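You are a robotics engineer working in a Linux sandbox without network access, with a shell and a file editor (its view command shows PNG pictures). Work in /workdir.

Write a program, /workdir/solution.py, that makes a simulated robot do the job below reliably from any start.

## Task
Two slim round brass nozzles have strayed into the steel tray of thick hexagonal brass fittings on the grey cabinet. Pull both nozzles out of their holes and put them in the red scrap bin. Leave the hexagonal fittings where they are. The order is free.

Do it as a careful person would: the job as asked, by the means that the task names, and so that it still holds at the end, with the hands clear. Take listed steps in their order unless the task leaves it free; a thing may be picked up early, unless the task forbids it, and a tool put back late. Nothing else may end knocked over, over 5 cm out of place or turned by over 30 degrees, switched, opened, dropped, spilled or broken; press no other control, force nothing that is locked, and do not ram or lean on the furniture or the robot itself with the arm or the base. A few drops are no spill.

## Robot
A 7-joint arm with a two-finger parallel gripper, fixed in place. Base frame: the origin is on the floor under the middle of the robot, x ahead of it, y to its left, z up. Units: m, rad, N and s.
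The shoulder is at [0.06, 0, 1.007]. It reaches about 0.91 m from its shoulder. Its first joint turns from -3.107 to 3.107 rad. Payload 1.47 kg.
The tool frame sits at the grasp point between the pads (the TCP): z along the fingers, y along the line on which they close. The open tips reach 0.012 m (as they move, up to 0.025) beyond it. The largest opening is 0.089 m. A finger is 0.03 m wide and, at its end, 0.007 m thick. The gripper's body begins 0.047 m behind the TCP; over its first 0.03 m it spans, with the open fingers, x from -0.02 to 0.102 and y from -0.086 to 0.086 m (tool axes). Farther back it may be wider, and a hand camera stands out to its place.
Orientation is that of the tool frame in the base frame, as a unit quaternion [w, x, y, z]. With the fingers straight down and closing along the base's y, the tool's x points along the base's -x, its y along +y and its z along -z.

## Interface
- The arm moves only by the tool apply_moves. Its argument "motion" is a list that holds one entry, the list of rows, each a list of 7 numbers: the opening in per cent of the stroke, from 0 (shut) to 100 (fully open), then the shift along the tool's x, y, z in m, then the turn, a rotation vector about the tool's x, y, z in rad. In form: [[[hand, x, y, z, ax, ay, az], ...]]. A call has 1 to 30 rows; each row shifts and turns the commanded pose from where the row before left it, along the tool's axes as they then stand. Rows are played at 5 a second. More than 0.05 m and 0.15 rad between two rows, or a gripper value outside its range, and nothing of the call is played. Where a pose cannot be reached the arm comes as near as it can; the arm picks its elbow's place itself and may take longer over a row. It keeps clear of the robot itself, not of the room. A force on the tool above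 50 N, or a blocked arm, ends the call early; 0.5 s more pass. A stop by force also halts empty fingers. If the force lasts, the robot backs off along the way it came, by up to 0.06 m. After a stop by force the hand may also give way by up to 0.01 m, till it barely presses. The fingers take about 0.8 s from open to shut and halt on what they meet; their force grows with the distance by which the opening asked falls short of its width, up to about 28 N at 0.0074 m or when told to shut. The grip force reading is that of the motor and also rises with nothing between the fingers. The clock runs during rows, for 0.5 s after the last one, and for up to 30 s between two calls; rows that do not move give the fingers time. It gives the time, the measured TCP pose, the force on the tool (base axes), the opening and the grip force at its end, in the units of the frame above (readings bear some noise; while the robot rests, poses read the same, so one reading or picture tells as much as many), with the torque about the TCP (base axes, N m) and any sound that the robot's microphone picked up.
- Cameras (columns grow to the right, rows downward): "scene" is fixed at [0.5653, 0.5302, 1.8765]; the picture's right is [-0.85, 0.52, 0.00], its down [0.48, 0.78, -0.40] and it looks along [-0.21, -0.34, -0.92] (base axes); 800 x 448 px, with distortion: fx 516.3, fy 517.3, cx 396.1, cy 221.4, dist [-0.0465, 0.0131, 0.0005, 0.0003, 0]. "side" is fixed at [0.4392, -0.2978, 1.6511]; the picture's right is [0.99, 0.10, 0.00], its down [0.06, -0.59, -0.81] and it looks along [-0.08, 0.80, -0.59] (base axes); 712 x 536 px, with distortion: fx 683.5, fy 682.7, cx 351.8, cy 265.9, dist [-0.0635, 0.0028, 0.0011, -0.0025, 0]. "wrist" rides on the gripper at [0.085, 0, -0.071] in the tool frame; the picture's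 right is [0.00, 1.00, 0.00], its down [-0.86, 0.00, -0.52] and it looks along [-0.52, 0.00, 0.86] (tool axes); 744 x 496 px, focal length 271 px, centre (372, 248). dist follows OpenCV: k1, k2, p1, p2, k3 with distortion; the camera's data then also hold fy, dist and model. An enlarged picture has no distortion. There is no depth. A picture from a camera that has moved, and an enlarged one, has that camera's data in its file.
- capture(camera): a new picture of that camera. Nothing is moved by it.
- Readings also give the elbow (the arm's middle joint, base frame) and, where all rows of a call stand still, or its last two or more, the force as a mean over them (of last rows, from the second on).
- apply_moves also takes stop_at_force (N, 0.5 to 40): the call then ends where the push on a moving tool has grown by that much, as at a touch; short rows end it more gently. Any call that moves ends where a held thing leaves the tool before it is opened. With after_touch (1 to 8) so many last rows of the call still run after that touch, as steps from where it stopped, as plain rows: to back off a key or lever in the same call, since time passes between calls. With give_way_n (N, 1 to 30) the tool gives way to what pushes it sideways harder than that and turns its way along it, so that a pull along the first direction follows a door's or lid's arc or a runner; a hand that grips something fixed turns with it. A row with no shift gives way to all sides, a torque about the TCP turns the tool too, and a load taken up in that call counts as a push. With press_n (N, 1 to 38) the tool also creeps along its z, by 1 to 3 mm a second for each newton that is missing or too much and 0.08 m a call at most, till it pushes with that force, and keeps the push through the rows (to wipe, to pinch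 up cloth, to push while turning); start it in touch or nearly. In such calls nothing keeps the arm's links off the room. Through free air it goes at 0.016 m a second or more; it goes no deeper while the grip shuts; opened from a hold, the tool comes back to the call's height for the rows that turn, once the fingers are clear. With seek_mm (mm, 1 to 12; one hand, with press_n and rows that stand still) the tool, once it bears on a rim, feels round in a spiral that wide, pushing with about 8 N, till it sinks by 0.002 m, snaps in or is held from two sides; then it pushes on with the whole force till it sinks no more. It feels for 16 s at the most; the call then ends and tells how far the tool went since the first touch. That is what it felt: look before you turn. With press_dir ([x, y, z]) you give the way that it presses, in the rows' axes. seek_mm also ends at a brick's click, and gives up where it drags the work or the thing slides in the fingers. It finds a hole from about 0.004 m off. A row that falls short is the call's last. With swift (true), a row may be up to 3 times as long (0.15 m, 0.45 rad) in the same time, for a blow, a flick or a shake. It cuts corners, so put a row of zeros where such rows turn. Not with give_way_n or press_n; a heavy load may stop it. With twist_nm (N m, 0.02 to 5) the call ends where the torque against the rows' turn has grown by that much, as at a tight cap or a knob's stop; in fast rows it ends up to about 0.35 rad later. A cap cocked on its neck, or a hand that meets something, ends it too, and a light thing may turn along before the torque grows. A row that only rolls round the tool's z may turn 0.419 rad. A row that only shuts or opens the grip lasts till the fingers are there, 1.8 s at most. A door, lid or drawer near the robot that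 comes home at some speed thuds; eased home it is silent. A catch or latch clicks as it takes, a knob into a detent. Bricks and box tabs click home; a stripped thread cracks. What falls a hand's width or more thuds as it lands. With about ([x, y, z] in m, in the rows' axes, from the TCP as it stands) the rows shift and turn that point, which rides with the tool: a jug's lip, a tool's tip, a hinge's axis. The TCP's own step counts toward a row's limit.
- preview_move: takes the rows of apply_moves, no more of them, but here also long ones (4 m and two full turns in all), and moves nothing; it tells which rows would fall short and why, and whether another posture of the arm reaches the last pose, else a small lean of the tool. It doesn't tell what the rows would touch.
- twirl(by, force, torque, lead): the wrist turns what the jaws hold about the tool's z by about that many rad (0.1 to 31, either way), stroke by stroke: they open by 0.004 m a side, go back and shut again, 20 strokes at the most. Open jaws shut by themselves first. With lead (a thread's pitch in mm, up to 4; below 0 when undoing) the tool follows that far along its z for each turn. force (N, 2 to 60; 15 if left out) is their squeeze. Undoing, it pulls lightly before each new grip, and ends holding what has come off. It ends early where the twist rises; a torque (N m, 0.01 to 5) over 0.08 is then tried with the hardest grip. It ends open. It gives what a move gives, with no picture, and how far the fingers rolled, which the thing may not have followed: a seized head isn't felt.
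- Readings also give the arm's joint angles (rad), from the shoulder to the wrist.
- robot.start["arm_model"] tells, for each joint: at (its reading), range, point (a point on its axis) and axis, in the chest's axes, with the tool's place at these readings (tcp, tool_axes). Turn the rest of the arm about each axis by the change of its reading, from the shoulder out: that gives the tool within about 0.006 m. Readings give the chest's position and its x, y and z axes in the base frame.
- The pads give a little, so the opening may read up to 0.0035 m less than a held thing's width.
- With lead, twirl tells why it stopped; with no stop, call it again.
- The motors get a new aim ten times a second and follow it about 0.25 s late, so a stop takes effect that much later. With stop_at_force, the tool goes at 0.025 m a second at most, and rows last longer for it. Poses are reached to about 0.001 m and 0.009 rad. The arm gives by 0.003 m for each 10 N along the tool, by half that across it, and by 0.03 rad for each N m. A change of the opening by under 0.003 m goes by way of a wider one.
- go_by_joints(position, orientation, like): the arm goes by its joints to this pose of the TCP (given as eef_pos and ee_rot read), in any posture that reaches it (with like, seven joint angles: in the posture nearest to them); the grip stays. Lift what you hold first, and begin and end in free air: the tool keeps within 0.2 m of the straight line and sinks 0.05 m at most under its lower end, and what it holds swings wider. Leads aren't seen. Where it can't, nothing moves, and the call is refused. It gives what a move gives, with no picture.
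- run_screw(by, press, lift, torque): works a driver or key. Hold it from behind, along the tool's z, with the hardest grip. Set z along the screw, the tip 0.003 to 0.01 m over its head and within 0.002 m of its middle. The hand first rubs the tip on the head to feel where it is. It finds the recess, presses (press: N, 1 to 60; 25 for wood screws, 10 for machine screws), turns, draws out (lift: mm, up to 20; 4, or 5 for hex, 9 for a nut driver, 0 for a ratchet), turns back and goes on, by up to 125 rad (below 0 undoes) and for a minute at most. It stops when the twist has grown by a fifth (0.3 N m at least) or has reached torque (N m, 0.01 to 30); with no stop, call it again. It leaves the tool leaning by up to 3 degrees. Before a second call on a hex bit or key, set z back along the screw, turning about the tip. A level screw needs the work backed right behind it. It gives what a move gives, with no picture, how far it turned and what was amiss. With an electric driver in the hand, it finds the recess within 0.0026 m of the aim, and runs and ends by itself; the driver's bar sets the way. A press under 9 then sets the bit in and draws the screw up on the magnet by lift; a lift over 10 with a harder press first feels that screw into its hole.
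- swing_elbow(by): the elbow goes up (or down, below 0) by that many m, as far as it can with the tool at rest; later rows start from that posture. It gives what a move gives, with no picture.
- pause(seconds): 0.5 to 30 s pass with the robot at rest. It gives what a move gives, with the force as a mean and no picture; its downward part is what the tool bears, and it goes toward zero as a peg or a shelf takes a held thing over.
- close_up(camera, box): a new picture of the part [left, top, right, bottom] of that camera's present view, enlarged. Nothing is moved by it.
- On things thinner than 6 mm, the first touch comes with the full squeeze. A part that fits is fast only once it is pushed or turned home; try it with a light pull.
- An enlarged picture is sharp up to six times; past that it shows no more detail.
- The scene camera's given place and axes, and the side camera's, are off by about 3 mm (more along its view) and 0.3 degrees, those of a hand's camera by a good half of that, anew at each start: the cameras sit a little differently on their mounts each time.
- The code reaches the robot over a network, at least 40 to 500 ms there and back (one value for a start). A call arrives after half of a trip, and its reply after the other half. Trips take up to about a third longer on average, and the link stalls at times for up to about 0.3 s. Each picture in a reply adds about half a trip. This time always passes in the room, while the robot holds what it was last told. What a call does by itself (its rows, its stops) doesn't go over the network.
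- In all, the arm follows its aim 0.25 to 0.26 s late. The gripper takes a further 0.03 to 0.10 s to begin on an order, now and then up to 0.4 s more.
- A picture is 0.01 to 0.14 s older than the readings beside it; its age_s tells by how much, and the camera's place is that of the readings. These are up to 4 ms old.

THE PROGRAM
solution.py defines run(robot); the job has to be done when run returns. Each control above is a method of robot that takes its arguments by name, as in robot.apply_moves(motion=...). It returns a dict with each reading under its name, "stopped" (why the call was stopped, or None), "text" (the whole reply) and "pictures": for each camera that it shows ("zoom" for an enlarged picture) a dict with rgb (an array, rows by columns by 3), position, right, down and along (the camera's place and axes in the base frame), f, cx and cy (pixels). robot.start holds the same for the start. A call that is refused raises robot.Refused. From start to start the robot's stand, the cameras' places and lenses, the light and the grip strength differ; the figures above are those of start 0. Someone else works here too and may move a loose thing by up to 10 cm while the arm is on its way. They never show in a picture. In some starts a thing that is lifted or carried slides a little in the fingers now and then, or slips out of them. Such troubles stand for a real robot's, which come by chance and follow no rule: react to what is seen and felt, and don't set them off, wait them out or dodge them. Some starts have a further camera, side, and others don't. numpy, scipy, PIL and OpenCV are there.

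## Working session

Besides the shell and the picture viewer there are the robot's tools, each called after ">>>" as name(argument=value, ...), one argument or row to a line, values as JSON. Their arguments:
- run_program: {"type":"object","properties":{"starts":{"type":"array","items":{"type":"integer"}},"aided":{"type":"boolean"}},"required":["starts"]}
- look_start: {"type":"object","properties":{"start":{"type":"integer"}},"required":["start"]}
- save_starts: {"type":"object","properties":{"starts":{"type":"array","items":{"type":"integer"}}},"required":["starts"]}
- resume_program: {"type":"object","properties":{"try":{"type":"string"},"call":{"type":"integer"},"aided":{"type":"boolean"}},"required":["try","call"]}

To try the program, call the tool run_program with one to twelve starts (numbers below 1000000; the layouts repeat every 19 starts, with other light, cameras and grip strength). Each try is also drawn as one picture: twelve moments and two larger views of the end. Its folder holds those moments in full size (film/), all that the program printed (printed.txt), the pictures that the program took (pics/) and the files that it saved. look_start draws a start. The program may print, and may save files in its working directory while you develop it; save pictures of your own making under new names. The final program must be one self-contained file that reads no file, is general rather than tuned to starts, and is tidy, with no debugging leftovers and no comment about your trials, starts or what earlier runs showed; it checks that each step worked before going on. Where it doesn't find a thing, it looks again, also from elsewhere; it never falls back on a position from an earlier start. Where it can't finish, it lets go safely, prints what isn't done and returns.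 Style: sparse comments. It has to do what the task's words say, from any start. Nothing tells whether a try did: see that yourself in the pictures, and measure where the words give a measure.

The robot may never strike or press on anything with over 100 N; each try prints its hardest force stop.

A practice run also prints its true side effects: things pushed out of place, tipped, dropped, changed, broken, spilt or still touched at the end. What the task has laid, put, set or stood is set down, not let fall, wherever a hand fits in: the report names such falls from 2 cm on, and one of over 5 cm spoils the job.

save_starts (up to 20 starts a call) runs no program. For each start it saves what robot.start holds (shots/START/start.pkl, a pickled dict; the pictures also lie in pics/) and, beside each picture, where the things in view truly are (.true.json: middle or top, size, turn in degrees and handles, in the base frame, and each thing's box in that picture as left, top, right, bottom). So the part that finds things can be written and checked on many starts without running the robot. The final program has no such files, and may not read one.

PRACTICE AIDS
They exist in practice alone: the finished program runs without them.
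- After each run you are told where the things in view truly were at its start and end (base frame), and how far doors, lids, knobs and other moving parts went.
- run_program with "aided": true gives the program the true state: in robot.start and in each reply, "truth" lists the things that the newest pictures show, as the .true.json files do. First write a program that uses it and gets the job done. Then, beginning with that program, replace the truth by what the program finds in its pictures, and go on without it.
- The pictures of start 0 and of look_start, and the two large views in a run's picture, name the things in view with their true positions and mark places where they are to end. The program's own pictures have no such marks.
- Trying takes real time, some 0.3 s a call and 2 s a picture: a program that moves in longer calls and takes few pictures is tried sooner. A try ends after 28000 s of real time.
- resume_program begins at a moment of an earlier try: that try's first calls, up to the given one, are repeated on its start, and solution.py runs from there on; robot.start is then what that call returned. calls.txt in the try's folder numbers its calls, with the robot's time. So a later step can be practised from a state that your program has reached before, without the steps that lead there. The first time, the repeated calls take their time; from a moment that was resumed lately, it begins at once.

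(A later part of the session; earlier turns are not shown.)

```bash
cd /workdir; sed -n 1,420p dev/main.py
```

```text
"""Pull the two round nozzles out of the tray of hexagonal fittings and set them down in the red bin."""
from contextlib import suppress
from dataclasses import dataclass, replace
from functools import lru_cache
from itertools import islice, product

import cv2
import numpy as np
from numpy.lib.stride_tricks import sliding_window_view
from scipy.ndimage import map_coordinates
from scipy.spatial import cKDTree
from scipy.spatial.transform import Rotation as Rot

UP = np.array([0.0, 0.0, 1.0])
WANTED = 2

# The nozzle's radius along its axis, from the threaded foot to the barbed head.
RING_AT = np.linspace(-0.025, 0.025, 26)
RING_RADIUS = np.interp(
    RING_AT,
    [-0.025, -0.012, -0.0115, -0.0025, 0.0005, 0.015, 0.0155, 0.02, 0.025],
    [0.0083, 0.0083, 0.011, 0.011, 0.0067, 0.0067, 0.008, 0.008, 0.006])

# Where it can be gripped (place along the axis, half width), and where it balances.
HEAD, COLLAR, FOOT, BALANCE = (0.018, 0.008), (-0.007, 0.011), (-0.019, 0.0083), -0.005

# A fitting in its hole, as cylinders (radius, bottom, top) over the tray's plate.
FITTING_SHAPE = ((0.015, 0.0, 0.013), (0.008, 0.013, 0.038))

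PITCH, ROWS, COLUMNS, HOLE_RADIUS = 0.037, 12, 7, 0.0105
HOLES = np.array([[PITCH * (i - (ROWS - 1) / 2), PITCH * (j - (COLUMNS - 1) / 2), 0.0]
                  for i in range(ROWS) for j in range(COLUMNS)])
TRAY_INSIDE, TRAY_OUTSIDE, RIM_HEIGHT = (0.228, 0.148), (0.24, 0.16), 0.033

# Half length and half width of the bin; its low wall is at -x.
BIN_FOOT, BIN_TOP, BIN_HEIGHT, BIN_LOW_WALL, BIN_FLOOR = (0.105, 0.069), (0.1175, 0.074), 0.125, 0.063, 0.004

STROKE, FINGER_WIDTH, FINGER_THICKNESS, TIP_OPEN, PAD_LENGTH = 0.089, 0.03, 0.007, 0.012, 0.037
CAMERA, CAMERA_TILT = np.array([0.085, 0.0, -0.071]), np.radians(31)
WRIST_BACK, WRIST_OFFSET, WRIST_REACH = 0.247, 0.076, 0.628
UPRIGHT_ARM = (-0.37, 0.0, 1.43, 0.0, 2.08)
GATE_AT, GATE_LANE = -0.367, 0.114
LOOK_HEIGHT, TRAVEL_HEIGHT, DRAW_HEIGHT = 0.235, 0.2, 0.007
LOOK_SHIFTS = [(0, 0, 0), (0.04, -0.03, 0), (-0.04, 0.02, 0), (0.08, 0, 0)]
MAX_ROUNDS = 20


def unit(v):
    return v / np.maximum(np.linalg.norm(v, axis=-1, keepdims=True), 1e-9)


def ramp(x, low, high):
    return np.clip((x - low) / (high - low), 0, 1)


def wrapped(turn):
    return (turn + np.pi) % (2 * np.pi) - np.pi


def angle(first, second):
    return (first.inv() * second).magnitude()


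def climb(score, seeds, spread, keep=3, rounds=12, brood=40):
    """Maximise a batched score by random search with a shrinking spread round the best seeds."""
    rng = np.random.default_rng(0)
    seeds = np.asarray(seeds, float)
    points = seeds[np.argsort(-score(seeds))[:keep]]
    for k in range(rounds):
        steps = rng.normal(size=(brood // 2, len(spread))) * spread * 0.78 ** k
        trials = points[:, None] + np.vstack([steps, -steps])
        ranks = np.argsort(-score(trials.reshape(-1, len(spread))).reshape(len(points), -1))
        points = np.take_along_axis(trials, ranks[:, :brood // 10, None], 1).mean(1)
    values = score(points)
    return points[values.argmax()], values.max()


class Frame:
    """A level frame given by its origin and heading."""

    def __init__(self, x, y, z, yaw):
        self.origin, self.yaw = np.array([x, y, z]), yaw
        c, s = np.cos(yaw), np.sin(yaw)
        self.axes = np.array([[c, -s, 0], [s, c, 0], [0, 0, 1]])

    def world(self, local):
        return np.asarray(local) @ self.axes.T + self.origin

    def local(self, world):
        return (np.asarray(world) - self.origin) @ self.axes


def colour_gains(rgb):
    """Channel gains that take a camera's colour cast out, so that the workshop's greys are slightly blue."""
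    light = np.log(cv2.blur(rgb.astype(np.float32), (3, 3)) + 20).reshape(-1, 3)
    tint = light - light[:, 1:2]
    grey = (abs(tint).max(1) < 0.2) & (light[:, 1] > np.log(80)) & (light.max(1) < np.log(260))
    if grey.sum() < 1000:
        return np.ones(3, np.float32)
    return np.exp(1.15 * (np.array([-0.07, 0, 0.1]) - np.median(tint[grey], axis=0))).astype(np.float32)


class View:
    """A picture as maps of evidence for brass and for red: +1 yes, -1 no, near 0 in glare or darkness."""

    def __init__(self, picture, gains=None):
        self.eye = np.array(picture["position"], float)
        self.axes = np.array([picture["right"], picture["down"], picture["along"]], float)
        self.focal = np.array([picture["f"], picture.get("fy", picture["f"])], float)
        self.centre = np.array([picture["cx"], picture["cy"]], float) - 0.5
        rgb = np.asarray(picture["rgb"], np.float32)
        if picture.get("dist") is not None:
            lens = np.array([[self.focal[0], 0, self.centre[0]], [0, self.focal[1], self.centre[1]], [0, 0, 1]])
            rgb = cv2.undistort(rgb, lens, np.array(picture["dist"], float))
        self.gains = colour_gains(rgb) if gains is None else gains
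        rgb = cv2.GaussianBlur(rgb, (0, 0), 0.6) * self.gains
        r, g, b = rgb.transpose(2, 0, 1)
        self.value = rgb.max(2)
        lit = ramp(self.value, 55, 85)
        red = ramp((r + 20) / (g + 20), 1.2, 1.45) * ramp((g + 20) / (b + 20), 1.25, 1.1)
        brass = ramp(r - b, 6, 24) * ramp(0.93 * g - b, -5, 7)
        glare = ramp(r, 205, 230) * ramp(g, 205, 230)
        self.brass = lit * (brass - (1 - brass) * (1 - 0.85 * glare))
        self.red = red - (1 - red) * (0.2 + 0.8 * lit)
        self.gold = ramp(np.minimum(r - b, 1.5 * (g - b)) / (self.value + 20), 0.08, 0.35)
        self.hand, self.tool = np.zeros(r.shape, np.uint8), None

    def project(self, points):
        p = (np.asarray(points) - self.eye) @ self.axes.T
        return p[..., :2] / np.maximum(p[..., 2:], 1e-3) * self.focal + self.centre

    def on_level(self, pixel, z):
        ray = np.append((np.asarray(pixel) - self.centre) / self.focal, 1) @ self.axes
        return self.eye + ray * (z - self.eye[2]) / ray[2]

    def sample(self, image, points):
        pixels = self.project(points)
        return map_coordinates(image, [pixels[..., 1], pixels[..., 0]], order=1)

    def cover(self, solids):
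        """Mask of what some convex solids, each given by its corners, hide."""
        mask = np.zeros(self.red.shape, np.uint8)
        for corners in solids:
            pixels = np.clip(self.project(corners), -5000, 5000)
            cv2.fillConvexPoly(mask, cv2.convexHull((pixels * 16).astype(np.int32)), 1, shift=4)
        return mask

    def unhidden(self, solids, spot, bin_frame):
        """Mask of where neither the hand, the solids nor a bin wall in front of the spot is in the way."""
        walls = []
        for face in bin_frame.world(bin_faces()[1:]):
            normal = np.cross(face[1] - face[0], face[2] - face[0])
            if (self.eye - face[0]) @ normal * ((spot - face[0]) @ normal) < 0:
                walls.append(face)
        return np.float32(1 - (self.hand | self.cover(solids) | cv2.dilate(self.cover(walls), np.ones((3, 3)))))


def mount_error(views):
    """How far the hand camera sits from its stated place (tool axes), judged by the outline of the open fingers."""
    edges, normals = [], []
    inner, outer, half, tip = STROKE / 2, STROKE / 2 + FINGER_THICKNESS, FINGER_WIDTH / 2, TIP_OPEN
    for side, t in product((-1, 1), np.linspace(0.15, 0.85, 6)):
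        edges += [(half, side * (inner + t * FINGER_THICKNESS), tip), (half * (2 * t - 1), side * inner, tip),
                  (-half, side * inner, tip - 0.025 * t), (half, side * outer, tip - 0.012 * t)]
        normals += [(0.86, 0, 0.52), (0, -side, 0), (0, -side, 0), (0, side, 0)]
    images = [cv2.GaussianBlur(ramp(view.value, 55, 130), (0, 0), 1.0) for view in views]

    def score(errors):
        total = 0
        for view, image in zip(views, images):
            position, rotation = view.tool
            for sign in (-1, 1):
                points = np.add(edges, sign * 0.0006 * np.array(normals)) - errors[:, None]
                total = total + sign * view.sample(image, position + points @ rotation.as_matrix().T).mean(1)
        return total / len(views)

    error, contrast = climb(score, list(product(np.linspace(-0.008, 0.008, 17), repeat=3)), [0.0006] * 3)
    return error if contrast > 0.2 else np.zeros(3)


def blobs(mask):
    """(area, centre) of each patch of a mask, the largest first."""
    _, _, stats, centres = cv2.connectedComponentsWithStats(mask.astype(np.uint8))
    return sorted(zip(stats[1:, cv2.CC_STAT_AREA], centres[1:]), key=lambda blob: -blob[0])


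def bin_faces():
    def corner(sx, sy, z):
        half = np.add(BIN_FOOT, np.subtract(BIN_TOP, BIN_FOOT) * z / BIN_HEIGHT)
        return sx * half[0], sy * half[1], z

    def wall(a, b, height):
        return [corner(*a, 0), corner(*b, 0), corner(*b, height), corner(*a, height)]

    return np.array([[corner(sx, sy, 0) for sx, sy in product((-1, 1), repeat=2)],
                     wall((-1, -1), (-1, 1), BIN_LOW_WALL), wall((1, -1), (1, 1), BIN_HEIGHT),
                     wall((-1, -1), (1, -1), BIN_HEIGHT), wall((-1, 1), (1, 1), BIN_HEIGHT)])


def find_bin(views, level, level_slack):
    """Frame of the bin's foot from its red outline, or None. It stands at about the given level."""
    faces = bin_faces()

    def overlaps(poses):
        result = []
        for pose in poses:
            masks = [view.cover(Frame(*pose).world(faces)) for view in views]
            result.append([(cv2.mean(view.red, mask)[0], cv2.countNonZero(mask)) for view, mask in zip(views, masks)])
        return np.array(result)

    patches = [blobs(view.red > 0.3)[:1] for view in views]
    weights = np.array([1 / max(found[0][0], 500) if found else 0 for found in patches])
    seeds = [[*view.on_level(centre, level + BIN_HEIGHT / 2)[:2], level, yaw]
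             for view, found in zip(views, patches) for _, centre in found
             for yaw in np.radians(range(0, 360, 15))]
    if not seeds:
        return None

    def score(poses):
        return overlaps(poses).prod(2) @ weights

    pose, _ = climb(score, seeds, [0.012, 0.012, level_slack, 0.1], keep=4, rounds=7, brood=20)
    turned = pose + [0, 0, 0, np.pi]
    pose, _ = climb(score, [pose, turned], [0.005, 0.005, level_slack / 2, 0.03], keep=2, brood=30)
    return Frame(*pose) if overlaps([pose])[0, :, 0].max() > 0.8 else None


def find_tray(views, bin_frame):
    """Frame of the middle of the tray's plate from its grid of holes and parts, or None."""
    cell, reach = PITCH / 20, 220
    grid = np.dstack([*np.mgrid[-reach:reach + 1, -reach:reach + 1] * cell, np.zeros((2 * reach + 1,) * 2)])
    ring = np.exp(-((np.hypot(*np.mgrid[-10:11, -10:11]) * cell - HOLE_RADIUS) / 0.002) ** 2)
    ring = (ring - ring.mean()) / (ring - ring.mean()).clip(0).sum()
    holes, parts, seen = 0, 0, 0.01
    for view in views:
        visible = 1 - (view.hand | view.cover(bin_frame.world(bin_faces()))).astype(np.float32)
        plate, tops = bin_frame.world(grid), bin_frame.world(grid + 0.03 * UP)
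        edges = ramp(np.hypot(*np.gradient(view.sample(np.log(view.value + 20), plate))), 0, 0.12)
        brass = cv2.blur(view.sample(view.brass.clip(0) * visible, tops), (7, 7))
        weight = view.sample(visible, plate)
        holes = holes + cv2.filter2D(edges, -1, ring) * weight * (brass < 0.1)
        parts = parts + ramp(brass, 0.1, 0.4) * weight
        seen = seen + cv2.blur(weight, (7, 7))
    holes, parts = holes / np.maximum(seen, 1), parts / np.maximum(seen, 1)

    def lookup(image, points):
        return map_coordinates(image, np.moveaxis(points[..., :2] / cell + reach, -1, 0), order=1)

    def sites(rows, columns):
        return np.dstack([*np.mgrid[-rows:rows + 1, -columns:columns + 1] * PITCH,
                          np.zeros((2 * rows + 1, 2 * columns + 1))])

    def score(poses):
        points = np.array([Frame(x, y, 0, yaw).world(sites(6, 6)) for x, y, yaw in poses])
        return (lookup(holes, points).clip(0) ** 2).sum((1, 2))

    phases = np.linspace(-PITCH / 2, PITCH / 2, 12, endpoint=False)
    (x, y, yaw), _ = climb(score, list(product(phases, phases, np.radians(range(-30, 31, 2)))), [0.0015, 0.0015, 0.015])
    lattice = Frame(x, y, 0, yaw).world(sites(ROWS, ROWS))
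    on_tray = np.maximum(ramp(lookup(holes, lattice), 0.15, 0.35), lookup(parts, lattice))
    on_tray[lookup(seen, lattice) < 0.5] = 0.3
    on_tray[(abs(lattice[..., :2]) < BIN_FOOT).all(2)] = 1
    counts = sliding_window_view(on_tray, (ROWS, COLUMNS)).mean((2, 3))
    i, j = np.unravel_index(counts.argmax(), counts.shape)
    middle = lattice[i:i + ROWS, j:j + COLUMNS].mean((0, 1))
    return Frame(*bin_frame.world(middle), bin_frame.yaw + yaw) if counts.max() > 0.5 else None


def fitting_solids(feet, margin):
    angles = np.linspace(0, 2 * np.pi, 16, endpoint=False)
    circle = np.column_stack([np.cos(angles), np.sin(angles), 0 * angles])
    return [np.vstack([foot + (radius + margin) * circle + z * UP for z in (bottom, top + margin)])
            for foot in feet for radius, bottom, top in FITTING_SHAPE]


def holes_without_fitting(views, tray, bin_frame):
    """Holes that are seen to be empty or to hold a part that ends within a hexagon's width."""
    feet = tray.world(HOLES)
    empty = (abs(bin_frame.local(feet)[:, :2]) < BIN_FOOT).all(1)
    slim, looks = 0, 1e-3
    for view in views:
        visible = 1 - (view.hand | view.cover(bin_frame.world(bin_faces()))).astype(np.float32)
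        facing = np.arctan2(*(view.eye - feet)[:, 1::-1].T)[:, None] + np.linspace(-1.5, 1.5, 19)
        inner, outer = (feet[:, None] + np.dstack([r * np.cos(facing), r * np.sin(facing), 0 * facing + z])
                        for r, z in ((0.0095, 0.011), (0.013, 0.0)))
        seen = np.minimum(view.sample(visible, inner), view.sample(visible, outer)).min(1) > 0.99
        empty |= seen & (view.sample(view.gold, inner).mean(1) < 0.03) & (view.sample(view.brass, inner).mean(1) < -0.5)
        slim = slim + seen * (view.sample(view.gold, inner) - view.sample(view.gold, outer)).mean(1)
        looks = looks + seen
    return empty | (slim / looks > 0.7)


class Nozzle:
    """A nozzle's middle and the direction from its foot to its head."""

    def __init__(self, centre, axis):
        self.centre, self.axis, self.fit = np.array(centre), unit(np.array(axis)), 0.0

    @property
    def surface(self):
        return self.rings(0).reshape(-1, 3)

    def relative_to(self, position, rotation):
        return Nozzle(rotation.inv().apply(self.centre - position), rotation.inv().apply(self.axis))

    def rings(self, margin):
        side = unit(np.cross(self.axis, [0.6, 0.64, 0.48]))
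        circle = Rot.from_rotvec(np.outer(np.linspace(0, 2 * np.pi, 16), self.axis)).apply(side)
        middles = self.centre + np.multiply.outer(RING_AT * (1 + margin / 0.025), self.axis)
        return middles[:, None] + np.multiply.outer(RING_RADIUS + margin, circle)

    def solids(self, margin):
        rings = self.rings(margin)
        return np.concatenate([rings[:-1], rings[1:]], axis=1)


def outline_overlap(view, image, poses, level):
    """Sum of an evidence map over the nozzle's outline (m2), and the outline's area, for rows of middle and axis."""
    centres, axes = poses[:, :3], unit(poses[:, 3:])
    depth = np.linalg.norm(centres - view.eye, axis=1, keepdims=True)
    sight = (centres - view.eye) / depth
    cos = (axes * sight).sum(1, keepdims=True)
    along = unit(axes - cos * sight + 1e-6 * view.axes[0])
    across = np.cross(sight, along)
    scale = 1 / (1 + RING_AT * cos / depth)
    exposed = centres[:, 2:] + RING_AT * axes[:, 2:] > level - 0.002
    middle, major = RING_AT * np.sqrt((1 - cos ** 2).clip(0)) * scale, RING_RADIUS * scale * exposed
    minor = np.hypot(major * cos, 0.0013)
    low, high = (middle - minor).min(1, keepdims=True), (middle + minor).max(1, keepdims=True)
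    t = low + (high - low) * (np.arange(24) + 0.5) / 24
    half = np.sqrt((major[:, None] ** 2 * (1 - ((t[..., None] - middle[:, None]) / minor[:, None]) ** 2)).max(2).clip(0))
    w = half[..., None] * (np.arange(10) - 4.5) / 5
    points = (centres[:, None] + t[..., None] * along[:, None])[:, :, None] + w[..., None] * across[:, None, None]
    area = 2 * half * (high - low) / 24
    return (view.sample(image, points).mean(2) * area).sum(1), area.sum(1)


def fit_nozzle(views, images, spot, level, holes):
    """The nozzle near a spot that best explains the brass maps, resting on a level that has some holes."""
    images = [cv2.GaussianBlur(image, (0, 0), 0.0009 * view.focal[0] / np.linalg.norm(spot - view.eye))
              for view, image in zip(views, images)]

    def score(poses):
        axes = unit(poses[:, 3:])
        rise = axes[:, 2:]
        bottoms = poses[:, 2:3] + RING_AT * rise - RING_RADIUS * np.sqrt((1 - rise ** 2).clip(0))
        lowest = poses[:, :2] + RING_AT[bottoms.argmin(1), None] * axes[:, :2]
        off_hole = np.linalg.norm(lowest[:, None] - holes[:, :2], axis=2).min(1, initial=1)
        may_sink = 0.001 + (0.003 + 0.008 * abs(rise[:, 0]) ** 3) * ramp(off_hole, 0.011, 0.004)
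        height = bottoms.min(1) - level
        overlap = np.mean([outline_overlap(view, image, poses, level)[0] for view, image in zip(views, images)], 0)
        return overlap - 0.03 * (-height - may_sink).clip(0) - 0.003 * height.clip(0) + 4e-6 * rise[:, 0]

    attitudes = [(UP, 0.013), (UP, 0.025), (-UP, 0.013), (-UP, 0.025)]
    attitudes += [([np.cos(a), np.sin(a), rise], 0.01 + 0.01 * abs(rise))
                  for a in np.radians(range(0, 360, 30)) for rise in (-1, 0, 1)]
    seeds = []
    for axis, height in attitudes:
        trials = np.array([[spot[0] + dx, spot[1] + dy, level + height, *unit(np.array(axis))]
                           for dx, dy in product(np.linspace(-0.018, 0.018, 9 if axis[0] == axis[1] == 0 else 6), repeat=2)])
        seeds.append(trials[score(trials).argmax()])
    pose, _ = climb(score, seeds, [0.003] * 3 + [0.15] * 3, keep=10, rounds=8, brood=30)
    axis = unit(pose[3:])
    either_way = [np.r_[pose[:3], axis], np.r_[pose[:3], -axis]]
    pose, _ = climb(score, either_way, [0.0015] * 3 + [0.09] * 3, keep=2, brood=60)
    return Nozzle(pose[:3], pose[3:])


def in_bin(point, bin_frame):
    return bool((abs(bin_frame.local(point)[:2]) < BIN_FOOT).all())


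def agreement(nozzle, views, masks, level):
    """For each view, the brass evidence within the nozzle's outline and the share of that outline in sight."""
    pose = np.r_[nozzle.centre, nozzle.axis][None]
    return np.array([[np.divide(*outline_overlap(view, image, pose, level))[0] for image in (view.brass * mask, mask)]
                     for view, mask in zip(views, masks)]).T


def judge_nozzle(views, spot, others, tray, bin_frame):
    """Fit a nozzle near a spot, leaving aside what the other solids hide. None if the fit is poor."""
    binned = in_bin(spot, bin_frame)
    level, holes = tray.origin[2] + BIN_FLOOR * binned, tray.world(HOLES[:0] if binned else HOLES)
    masks = [view.unhidden(others, spot, bin_frame) for view in views]
    usable = [(view, mask) for view, mask in zip(views, masks) if view.sample(cv2.blur(mask, (21, 21)), [spot])[0] > 0.1]
    if not usable:
        return None
    views, masks = zip(*usable)
    nozzle = fit_nozzle(views, [view.brass * mask for view, mask in usable], spot, level, holes)
    brass, shown = agreement(nozzle, views, masks, level)
    nozzle.fit = brass.sum() / (shown.sum() + 0.2)
    return nozzle if nozzle.fit > 0.4 and shown.max() > 0.4 else None


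def find_nozzles(views, tray, bin_frame, fittings):
    """Nozzles in any attitude: the brass on and round the tray that the fittings do not account for."""
    region = [tray.world([[sx * (TRAY_OUTSIDE[0] + 0.03), sy * (TRAY_OUTSIDE[1] + 0.03), z]
                          for sx, sy, z in product((-1, 1), (-1, 1), (0, 0.04))])]
    solids = fitting_solids(fittings, 0.002)
    left = [(view.brass > 0.5) * view.cover(region) * (1 - view.cover(solids)) for view in views]
    left = [cv2.morphologyEx(mask, cv2.MORPH_OPEN, np.ones((3, 3))) for mask in left]
    nozzles = []
    for _ in range(WANTED + 4):
        patches = [(area * ((view.eye[2] - tray.origin[2]) / view.focal[0]) ** 2, k, centre)
                   for k, view in enumerate(views) for area, centre in blobs(left[k])[:1]]
        area, k, centre = max(patches, key=lambda patch: patch[0], default=(0, 0, 0))
        if area < 1.2e-4:
            break
        spot = views[k].on_level(centre, tray.origin[2] + 0.015)
        others = solids + [solid for nozzle in nozzles for solid in nozzle.solids(0.001)]
        nozzle = judge_nozzle(views, spot, others, tray, bin_frame)
        if nozzle and (in_bin(nozzle.centre, bin_frame) or (abs(tray.local(nozzle.centre)[:2]) < TRAY_INSIDE).all()):
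            nozzles.append(nozzle)
        for view, mask in zip(views, left):
            mask *= 1 - view.cover(nozzle.solids(0.003) if nozzle else fitting_solids([spot - 0.015 * UP], 0.01))
    return sorted(nozzles, key=lambda nozzle: -nozzle.fit)[:WANTED]


def tip_depth(opening):
    """How far the fingertips reach beyond the TCP; they swing on 55 mm links."""
```

```bash
cd /workdir; sed -n 420,800p dev/main.py
```

```text
    """How far the fingertips reach beyond the TCP; they swing on 55 mm links."""
    return TIP_OPEN - 0.042 + np.sqrt(0.055 ** 2 - (opening / 2 - 0.009) ** 2)


def hand_boxes(opening):
    """The hand as boxes (x0, x1, y0, y1, z0, z1) in tool axes: the two fingers' six pieces come first."""
    w, tip, x = opening / 2, tip_depth(opening), FINGER_WIDTH / 2
    jaw = [(-x, x, w, w + FINGER_THICKNESS, tip - 0.016, tip), (-x, x, w, w + 0.011, tip - 0.038, tip - 0.016),
           (-x, x, w, w + 0.02, tip - 0.052, tip - 0.038), (-x, x, 0.01, w + 0.036, tip - 0.07, tip - 0.052),
           (-x, x, 0.03, w + 0.045, -0.09, tip - 0.07)]
    jaws = [box for x0, x1, y0, y1, z0, z1 in jaw for box in ((x0, x1, y0, y1, z0, z1), (x0, x1, -y1, -y0, z0, z1))]
    return jaws + [(-0.022, 0.022, -0.052, 0.052, -0.077, -0.047), (-0.038, 0.038, -0.052, 0.052, -0.15, -0.077),
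                   (-0.055, -0.03, -0.02, 0.02, -0.115, -0.075), (0.06, 0.102, -0.02, 0.02, -0.105, -0.052),
                   (0.03, 0.102, -0.02, 0.02, -0.15, -0.105)]


def box_surface(box, spacing):
    ticks = [np.linspace(low, high, int(np.ceil((high - low) / spacing)) + 1) for low, high in np.reshape(box, (3, 2))]
    points = np.array(list(product(*ticks)))
    return points[(np.repeat(points, 2, axis=1) == box).any(1)]


@lru_cache(maxsize=None)
def hand_points(opening):
    """Points on the hand, and round the space that its pads sweep as they close."""
    x, w, tip = FINGER_WIDTH / 2, opening / 2, tip_depth(opening)
    boxes = [(-x, x, -w, w, tip - PAD_LENGTH, tip), *hand_boxes(opening)]
    return np.vstack([box_surface(box, 0.005 if k < 5 else 0.012) for k, box in enumerate(boxes)])


def facing(yaw, tilt):
    """The tool pointing down with its x along a heading, and its fingers swung forward by tilt."""
    return Rot.from_euler("z", yaw) * Rot.from_euler("y", -tilt) * Rot.from_euler("x", np.pi)


def steps(start, end, length):
    """Evenly spaced poses from one pose to another, both included."""
    shift, turn = end[0] - start[0], (start[1].inv() * end[1]).as_rotvec()
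    count = int(np.ceil(max(1, np.linalg.norm(shift) / length, np.linalg.norm(turn) / 0.13)))
    return [(start[0] + t * shift, start[1] * Rot.from_rotvec(t * turn)) for t in np.linspace(0, 1, count + 1)]


def wrist_joints(position, rotation, shoulder):
    """Where the last joint and the wrist's middle are, with the wrist swung toward the shoulder."""
    z = rotation.apply(UP)
    last = position - WRIST_BACK * z
    toward = shoulder - last
    return last, last + WRIST_OFFSET * unit(toward - (toward @ z) * z)


def in_reach(position, rotation, shoulder):
    return np.linalg.norm(wrist_joints(position, rotation, shoulder)[1] - shoulder) < WRIST_REACH


class Workspace:
    """What the hand has to keep clear of, and where the arm can go."""

    def __init__(self, tray, bin_frame, fittings, nozzles, shoulder):
        self.tray, self.shoulder, self.boxes = tray, shoulder, []
        for a, b, c, d in bin_frame.world(bin_faces()[1:]):
            along, upward = unit(b - a), unit(c + d - a - b)
            self.boxes.append(((a + b + c + d) / 4, np.column_stack([along, upward, np.cross(along, upward)]),
                               [np.linalg.norm(c - d) / 2, np.linalg.norm(c + d - a - b) / 4, 0.002]))
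        length, width = BIN_TOP
        self.add_box(bin_frame, (length - 0.016, -width, BIN_HEIGHT - 0.025), (length, width, BIN_HEIGHT))
        (x0, y0), (x1, y1) = TRAY_INSIDE, TRAY_OUTSIDE
        for s in (-1, 1):
            self.add_box(bin_frame, (-length, s * (width - 0.011), BIN_LOW_WALL), (0.006 - length, s * width, BIN_HEIGHT))
            self.add_box(tray, (-x1, s * y0, 0), (x1, s * y1, RIM_HEIGHT))
            self.add_box(tray, (s * x0, -y1, 0), (s * x1, y1, RIM_HEIGHT))
        self.centres, self.axes, self.halves = map(np.array, zip(*self.boxes))
        self.fittings, self.nozzles = cKDTree(fittings[:, :2]), nozzles
        self.bare = np.array([hole for hole in tray.world(HOLES)
                              if not in_bin(hole, bin_frame) and self.fittings.query(hole[:2])[0] > PITCH / 2])
        self.clearing = self.bare.mean(0) if len(self.bare) else tray.origin

    def add_box(self, frame, corner, opposite):
        self.boxes.append((frame.world(np.add(corner, opposite) / 2), frame.axes, abs(np.subtract(corner, opposite)) / 2))

    def gap(self, points):
        """Distance of each point from the things on the tray, up to 2 cm."""
        flat = points.reshape(-1, 3)
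        x, y, z = np.moveaxis(abs((flat - self.centres[:, None]) @ self.axes) - self.halves[:, None], 2, 0)
        gaps = [np.sqrt(np.maximum(x, 0) ** 2 + np.maximum(y, 0) ** 2 + np.maximum(z, 0) ** 2).min(0)]
        radial = self.fittings.query(flat[:, :2], distance_upper_bound=0.04)[0]
        gaps += [np.maximum(radial - radius, flat[:, 2] - self.tray.origin[2] - top) for radius, _, top in FITTING_SHAPE]
        for nozzle in self.nozzles:
            along = ((flat - nozzle.centre) @ nozzle.axis).clip(-0.02, 0.02)
            gaps.append(np.linalg.norm(flat - nozzle.centre - np.outer(along, nozzle.axis), axis=1) - 0.011)
        return np.minimum(np.min(gaps, 0), 0.02).reshape(points.shape[:-1])

    def roominess(self, spots):
        """How much room the fingers and the hand have round each of some spots on the plate."""
        around = [(x * size, y * size, z) for size, z in ((0.015, 0.012), (0.03, 0.02), (0.06, 0.1))
                  for x, y in product(np.linspace(-1, 1, 5), repeat=2)]
        room = self.gap(spots[:, None] * [1, 1, 0] + self.tray.origin[2] * UP + around).mean(1)
        return room - 0.01 * np.linalg.norm(spots - self.shoulder, axis=1)

    def stray(self, position, rotation):
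        """How far the forearm swings toward the posts that flank the way in, beyond its usual lane."""
        shoulder, wrist = self.tray.local([self.shoulder, wrist_joints(position, rotation, self.shoulder)[1]])
        return abs(np.interp(GATE_AT, [shoulder[0], wrist[0]], [shoulder[1], wrist[1]])) - GATE_LANE

    def reachable(self, position, rotation):
        """Whether the wrist is within reach, and the arm and the hand stay in the lane that leads to the tray."""
        parts = [*wrist_joints(position, rotation, self.shoulder), position + rotation.apply(CAMERA)]
        x, y, _ = self.tray.local(parts).T
        lane = TRAY_OUTSIDE[1] - 0.005 + np.array([0.3, 0.3, 2.0]) * (x + TRAY_OUTSIDE[0] + 0.06).clip(0)
        return in_reach(position, rotation, self.shoulder) and (abs(y) < lane).all() and self.stray(position, rotation) < 0.008

    def path_gap(self, path, points, enough):
        """Least gap of tool-fixed points along a path of poses; the search ends once it is below enough."""
        if not all(self.reachable(*pose) for pose in path):
            return 0
        least = 0.02
        for start, end in zip(path, path[1:]):
            for position, rotation in steps(start, end, 0.012)[:-1]:
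                placed = position + rotation.apply(points)
                placed = placed[placed[:, 2] < self.tray.origin[2] + BIN_HEIGHT + 0.01]
                least = self.gap(placed).min(initial=least)
                if least < enough:
                    return least
        return least


@dataclass
class Contact:
    """A way to take hold of a nozzle: to lift it out or, with shifts, only to move it aside."""
    merit: float
    room: float
    position: np.ndarray
    rotation: Rot
    opening: float = 0.0
    width: float = 0.0
    shifts: list = None
    path: list = None

    def score(self, gap):
        gap = min(gap, self.room)
        return self.merit + 1.2 * ramp(gap, 0.0, 0.004) + 0.3 * ramp(gap, 0.004, 0.0075)

    def resembles(self, other):
        near = abs(self.position - other.position).max() < 0.012 and (self.opening > 0) == (other.opening > 0)
        return near and angle(self.rotation, other.rotation) < 0.3


def attitudes(nozzle, space):
    """Tool attitudes that reach the nozzle, each with a cost for straying from the usual one."""
    usual = facing(space.tray.yaw, CAMERA_TILT).as_matrix()
    for lean in product((-10, 0, 6, 12, 21, 31, 40), (-30, -21, -14, -7, 0, 7, 14, 21, 30)):
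        z = space.tray.axes @ unit(np.r_[np.tan(np.radians(lean)), -1])
        square = unit(np.cross(z, nozzle.axis + 1e-6 * usual[:, 0]))
        for y in Rot.from_rotvec(np.outer(np.radians(range(0, 360, 15)), z)).apply(square):
            x = np.cross(y, z)
            rotation, turn = Rot.from_matrix(np.column_stack([x, y, z])), np.arccos(np.clip(x @ usual[:, 0], -1, 1))
            if turn < 2.04 and space.reachable(nozzle.centre - 0.02 * z, rotation):
                stray = max(space.stray(nozzle.centre, rotation), 0)
                yield rotation, 0.15 * turn + 0.3 * np.linalg.norm(z - usual[:, 2]) + 25 * stray


def tip_corner(axes, opening):
    """How far the fingertips' lowest corner lies under the point between them."""
    return FINGER_WIDTH / 2 * abs(axes[2, 0]) + (opening / 2 + FINGER_THICKNESS) * abs(axes[2, 1])


def grips(nozzle, rotation, cost, floor):
    """Grips across the nozzle, in one attitude, that seat it well on the pads."""
    axes, edge = rotation.as_matrix(), FINGER_WIDTH / 2
    axis = nozzle.axis @ axes
    skew = abs(axis[1])
    if skew > 0.27:
        return
    cost += 1.2 * skew + 0.5 * abs(axes[2, 1])
    for (seat, half), slack in product((HEAD, COLLAR, FOOT), (0.012, 0.007, 0.004)):
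        opening, tip = 2 * (half + slack), tip_depth(2 * half)
        spots = np.array([(x, 0, tip - depth) for x in (-0.01, -0.0075, -0.004, 0, 0.004, 0.0075, 0.01)
                          for depth in (0.0015, 0.003, 0.005, 0.007, 0.011, 0.016)])
        wider = RING_RADIUS > half + 0.001
        chords = np.outer(np.sqrt(RING_RADIUS[wider] ** 2 - half ** 2), unit(np.cross(axis, [0, 1, 0])))
        bulges = np.vstack([np.outer(RING_AT[wider] - seat, axis) + t * chords for t in np.linspace(-1, 1, 9)])
        x, _, z = (spots[:, None] + bulges).T
        fouled = ((abs(x) < edge + 0.002) & (abs(z - tip + PAD_LENGTH / 2) < PAD_LENGTH / 2 + 0.002)).any(0)
        margin = np.minimum(edge - abs(spots[:, 0]), tip - spots[:, 2] + 0.004 * abs(axis[2])) * ~fouled
        positions = nozzle.centre + seat * nozzle.axis - spots @ axes.T
        height = positions[:, 2] + tip * axes[2, 2] - tip_corner(axes, opening) - floor
        merit = ramp(margin, 0, 0.007) + 0.25 * ramp(margin, 0.007, 0.015) + 0.3 * ramp(height, 0.001, 0.003) - cost
        merit -= (14 + 26 * abs(nozzle.axis[2])) * abs(seat - BALANCE)
        for k in np.flatnonzero((margin > 0.002) & (height > 0.001)):
            yield Contact(merit[k], slack - 0.015 * skew, positions[k], rotation, opening, 2 * half)


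def pinches(nozzle, rotation, cost, floor, shifts):
    """Holds in one attitude, askew or by the very tips, that are just good enough to draw the nozzle aside."""
    axes, edge = rotation.as_matrix(), FINGER_WIDTH / 2
    x, y, z = ((nozzle.surface - nozzle.centre) @ axes).T
    for middle, slack in product(np.linspace(-0.025, 0.025, 11), (0.006, 0.003)):
        near, on_pad = abs(x - middle) < edge + 0.002, abs(x - middle) < edge - 0.003
        if on_pad.mean() < 0.25:
            continue
        opening = np.ceil((np.ptp(y[near]) / 2 + slack) / 0.002) * 0.004
        between = nozzle.centre + axes @ [middle, (y[near].min() + y[near].max()) / 2, 0]
        depth = min((floor + 0.001 + tip_corner(axes, opening) - between[2]) / axes[2, 2], z[on_pad].max())
        reached = on_pad & (z < depth)
        missed = np.ptp(y[on_pad]) - np.ptp(y[reached]) if reached.any() else 1
        if missed < 0.0015:
            merit = -0.2 - cost - 400 * missed - 15 * abs(middle)
            width = np.ptp(y[on_pad])
            yield Contact(merit, slack, between + axes[:, 2] * (depth - tip_depth(width)), rotation, opening, width, shifts)


def strokes(nozzle, rotation, cost, ways):
    """Places in one attitude for the shut fingertips to press on the nozzle and drag or roll it aside."""
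    axes, face, surface = rotation.as_matrix(), np.array([FINGER_WIDTH / 2, FINGER_THICKNESS]), nozzle.surface
    touch = surface[(surface @ axes[:, 2]).argmin()]
    side = np.cross(UP, nozzle.axis)
    for way, spot in product(ways, product(np.linspace(-0.012, 0.012, 5), (-0.004, 0, 0.004))):
        # Across its axis the nozzle rolls at half the fingers' speed, and so runs off their ends.
        lag = 0.5 * (way @ side) * side
        drift = (lag @ axes)[:2]
        length = min(((face + np.sign(drift) * spot - 0.001) / (abs(drift) + 1e-6)).min(), 0.025)
        travel = length * np.linalg.norm(way - lag)
        if travel > 0.003:
            merit = 7 * np.sqrt(travel) - 1.8 - cost + 2 * min(axes[:, 2] @ way, 0)
            yield Contact(merit, 0.004, touch - axes @ [*spot, tip_depth(0)], rotation, shifts=[length * way])


def shifts_to_room(nozzle, space):
    """Short shifts, a little above the plate, that take the nozzle to where there is more room; the best first."""
    lift = DRAW_HEIGHT + max(space.tray.origin[2] - nozzle.surface[:, 2].min(), 0)
    shifts = np.array([[length * np.cos(a), length * np.sin(a), lift]
                       for length in (0.04, 0.028, 0.018) for a in np.radians(range(0, 360, 20))])
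    swept = np.array([nozzle.surface[::3] + shifts[:, None] * [t, t, 1] for t in (0.25, 0.5, 1)])
    clear = space.gap(swept).min((0, 2)).clip(None, 0.002)
    room = space.roominess(nozzle.centre + shifts) + 3 * (clear - clear.max())
    gain = room - space.roominess(nozzle.centre[None])
    return [shifts[k] for k in np.argsort(-gain) if gain[k] > 0.4 * gain.max()]


def distinct_ways(shifts):
    ways = []
    for way in unit(np.reshape(shifts, (-1, 3)) * [1, 1, 0]):
        if all(way @ other < 0.8 for other in ways):
            ways.append(way)
    return ways[:3]


def ways_out(position, rotation, out, space):
    """Paths from a grip to the travel height, each with a cost for carrying the nozzle away from the bare plate."""
    z, lifted, height = rotation.apply(UP), position + 0.025 * out, space.tray.origin[2] + TRAVEL_HEIGHT
    usual = facing(space.tray.yaw, CAMERA_TILT).apply(UP)
    eased = Rot.from_rotvec(unit(np.cross(z, usual)) * np.arccos(np.clip(z @ usual, -1, 1))) * rotation
    for way in (UP, unit(2 * UP - z), -z):
        ends = (np.r_[space.clearing[:2], height], 0), (lifted + way * (height - lifted[2]) / way[2], 0.1)
        for (top, cost), attitude in product(ends, (rotation, eased)):
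            beyond = (abs(space.tray.local(top)[:2]) - TRAY_INSIDE + 0.02).max()
            yield ([(position, rotation), (lifted, rotation), (lifted + 0.025 * way, rotation), (top, attitude)],
                   cost + 0.6 * ramp(beyond, 0, 0.04))


def with_path(option, out, space, bar):
    """The option with its best clear path and its final merit, or None if that does not exceed the bar."""
    points, seat = hand_points(option.opening), (option.position, option.rotation)
    for part in (points[::37], points[::5], points):
        option.room = min(option.room, space.gap(option.position + option.rotation.apply(part)).min())
        if option.room < 0.001 or option.score(1) <= bar:
            return None
    if option.shifts is not None:
        clear = (shift for shift in option.shifts
                 if space.path_gap([(option.position + shift, option.rotation), seat], points, 0.001) >= 0.001)
        option.shifts = list(islice(clear, 1))
        if not option.shifts:
            return None
    best = None
    for path, cost in ways_out(*seat, out, space):
        if option.score(1) - cost > bar + 0.02:
            gap = space.path_gap(path, points, 0.001)
            if gap >= 0.001 and option.score(gap) - cost > bar:
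                bar = option.score(gap) - cost
                best = replace(option, merit=bar, path=path)
    return best


def plan_contacts(nozzle, space, tried):
    """The best few ways to take hold of a nozzle: grips, and only for want of a good one, pinches and strokes."""
    floor, rise = space.tray.origin[2], nozzle.axis[2]
    out = nozzle.axis * np.sign(rise) if nozzle.centre[2] - 0.025 * abs(rise) < floor - 0.002 else UP
    stances, shifts, best = list(attitudes(nozzle, space)), shifts_to_room(nozzle, space), []
    for kind, detail in ((grips, [floor]), (pinches, [floor, shifts]), (strokes, [distinct_ways(shifts)])):
        options = [option for stance in stances for option in kind(nozzle, *stance, *detail)]
        for option in options:
            option.merit -= 0.5 * sum(option.resembles(old) for old in tried)
        for option in sorted(options, key=lambda option: -option.score(1)):
            bar = best[2].merit if len(best) > 2 else -np.inf
            if option.score(1) <= bar:
                break
            found = with_path(option, out, space, bar)
            if found:
                best = sorted(best + [found], key=lambda contact: -contact.merit)
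        if best and best[0].merit > 1:
            break
    return best


def plan_set_down(held, opening, space, spots, rotations, floor):
    """The way up from the roomiest of some places and attitudes for the held nozzle (tool axes), or None."""
    load = np.vstack(held.solids(0.001)[::2])
    points = np.vstack([hand_points(opening), load])
    best, least, top = None, 0.002, space.tray.origin[2] + TRAVEL_HEIGHT
    for rotation, spot in product(rotations, spots):
        position = spot - rotation.apply(held.centre)
        position[2] = floor - rotation.apply(points)[:, 2].min()
        path = [(position, rotation), (np.r_[position[:2], top], rotation)]
        gap = min(space.path_gap(path, points, 0.002), 0.008)
        if gap > least:
            least, best = gap + 0.001, path
    return best


class Setback(Exception):
    """A step went wrong in a way that a fresh look and another attempt may mend."""


class Arm:
    def __init__(self, robot):
        self.robot, self.state, self.opening = robot, robot.start, STROKE
        self.shoulder = np.add(robot.start["chest position"], robot.start["arm_model"]["point"][0])
        self.gains, self.mount = None, np.zeros(3)

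    @property
    def position(self):
        return np.array(self.state["eef_pos"])

    @property
    def rotation(self):
        return Rot.from_quat(np.roll(self.state["ee_rot"], -1))

    @property
    def pose(self):
        return self.position, self.rotation

    @property
    def force(self):
        return np.linalg.norm(self.state["force"])

    def rows(self, poses):
        return [[100 * self.opening / STROKE, *rotation.inv().apply(goal - position).tolist(),
                 *(rotation.inv() * attitude).as_rotvec().tolist()]
                for (position, rotation), (goal, attitude) in zip(poses, poses[1:])]

    def move(self, goal, rotation=None, step=0.03, tolerance=0.004, touch=None):
        """Go straight to a pose. With touch (N), end at a contact; returns whether there was one."""
        rotation = self.rotation if rotation is None else rotation
        guard = {"stop_at_force": touch} if touch else {}
        for _ in range(5):
            rows = self.rows(steps(self.pose, (goal, rotation), step))
            self.state = self.robot.apply_moves(motion=[rows[:30]], **guard)
            stopped = self.state["stopped"] and "left the tool" not in self.state["stopped"]
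            if touch and (stopped or self.force > touch + 2):
                return True
            if stopped or self.force > 15:
                raise Setback("the arm met something")
            if np.linalg.norm(goal - self.position) < tolerance and angle(self.rotation, rotation) < 0.03:
                return False
        if np.linalg.norm(goal - self.position) > 0.01:
            raise Setback("the arm fell short of its goal")
        return False

    def pose_at(self, joints):
        """The tool's pose at some joint angles, by the arm's model."""
        model = self.robot.start["arm_model"]
        position, rotation = np.array(model["tcp"]), Rot.from_matrix(np.transpose(model["tool_axes"]))
        for point, axis, change in list(zip(model["point"], model["axis"], joints - model["at"]))[::-1]:
            turn = Rot.from_rotvec(np.multiply(axis, change))
            position, rotation = point + turn.apply(position - point), turn * rotation
        return position + self.state["chest position"], rotation

    def unwind(self, yaw):
        """Bring the elbow in line with the hand and the tool to a yaw, in short hops that keep the hand in place."""
        def bearing(position):
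            return np.arctan2(*(position - self.shoulder)[1::-1])
```

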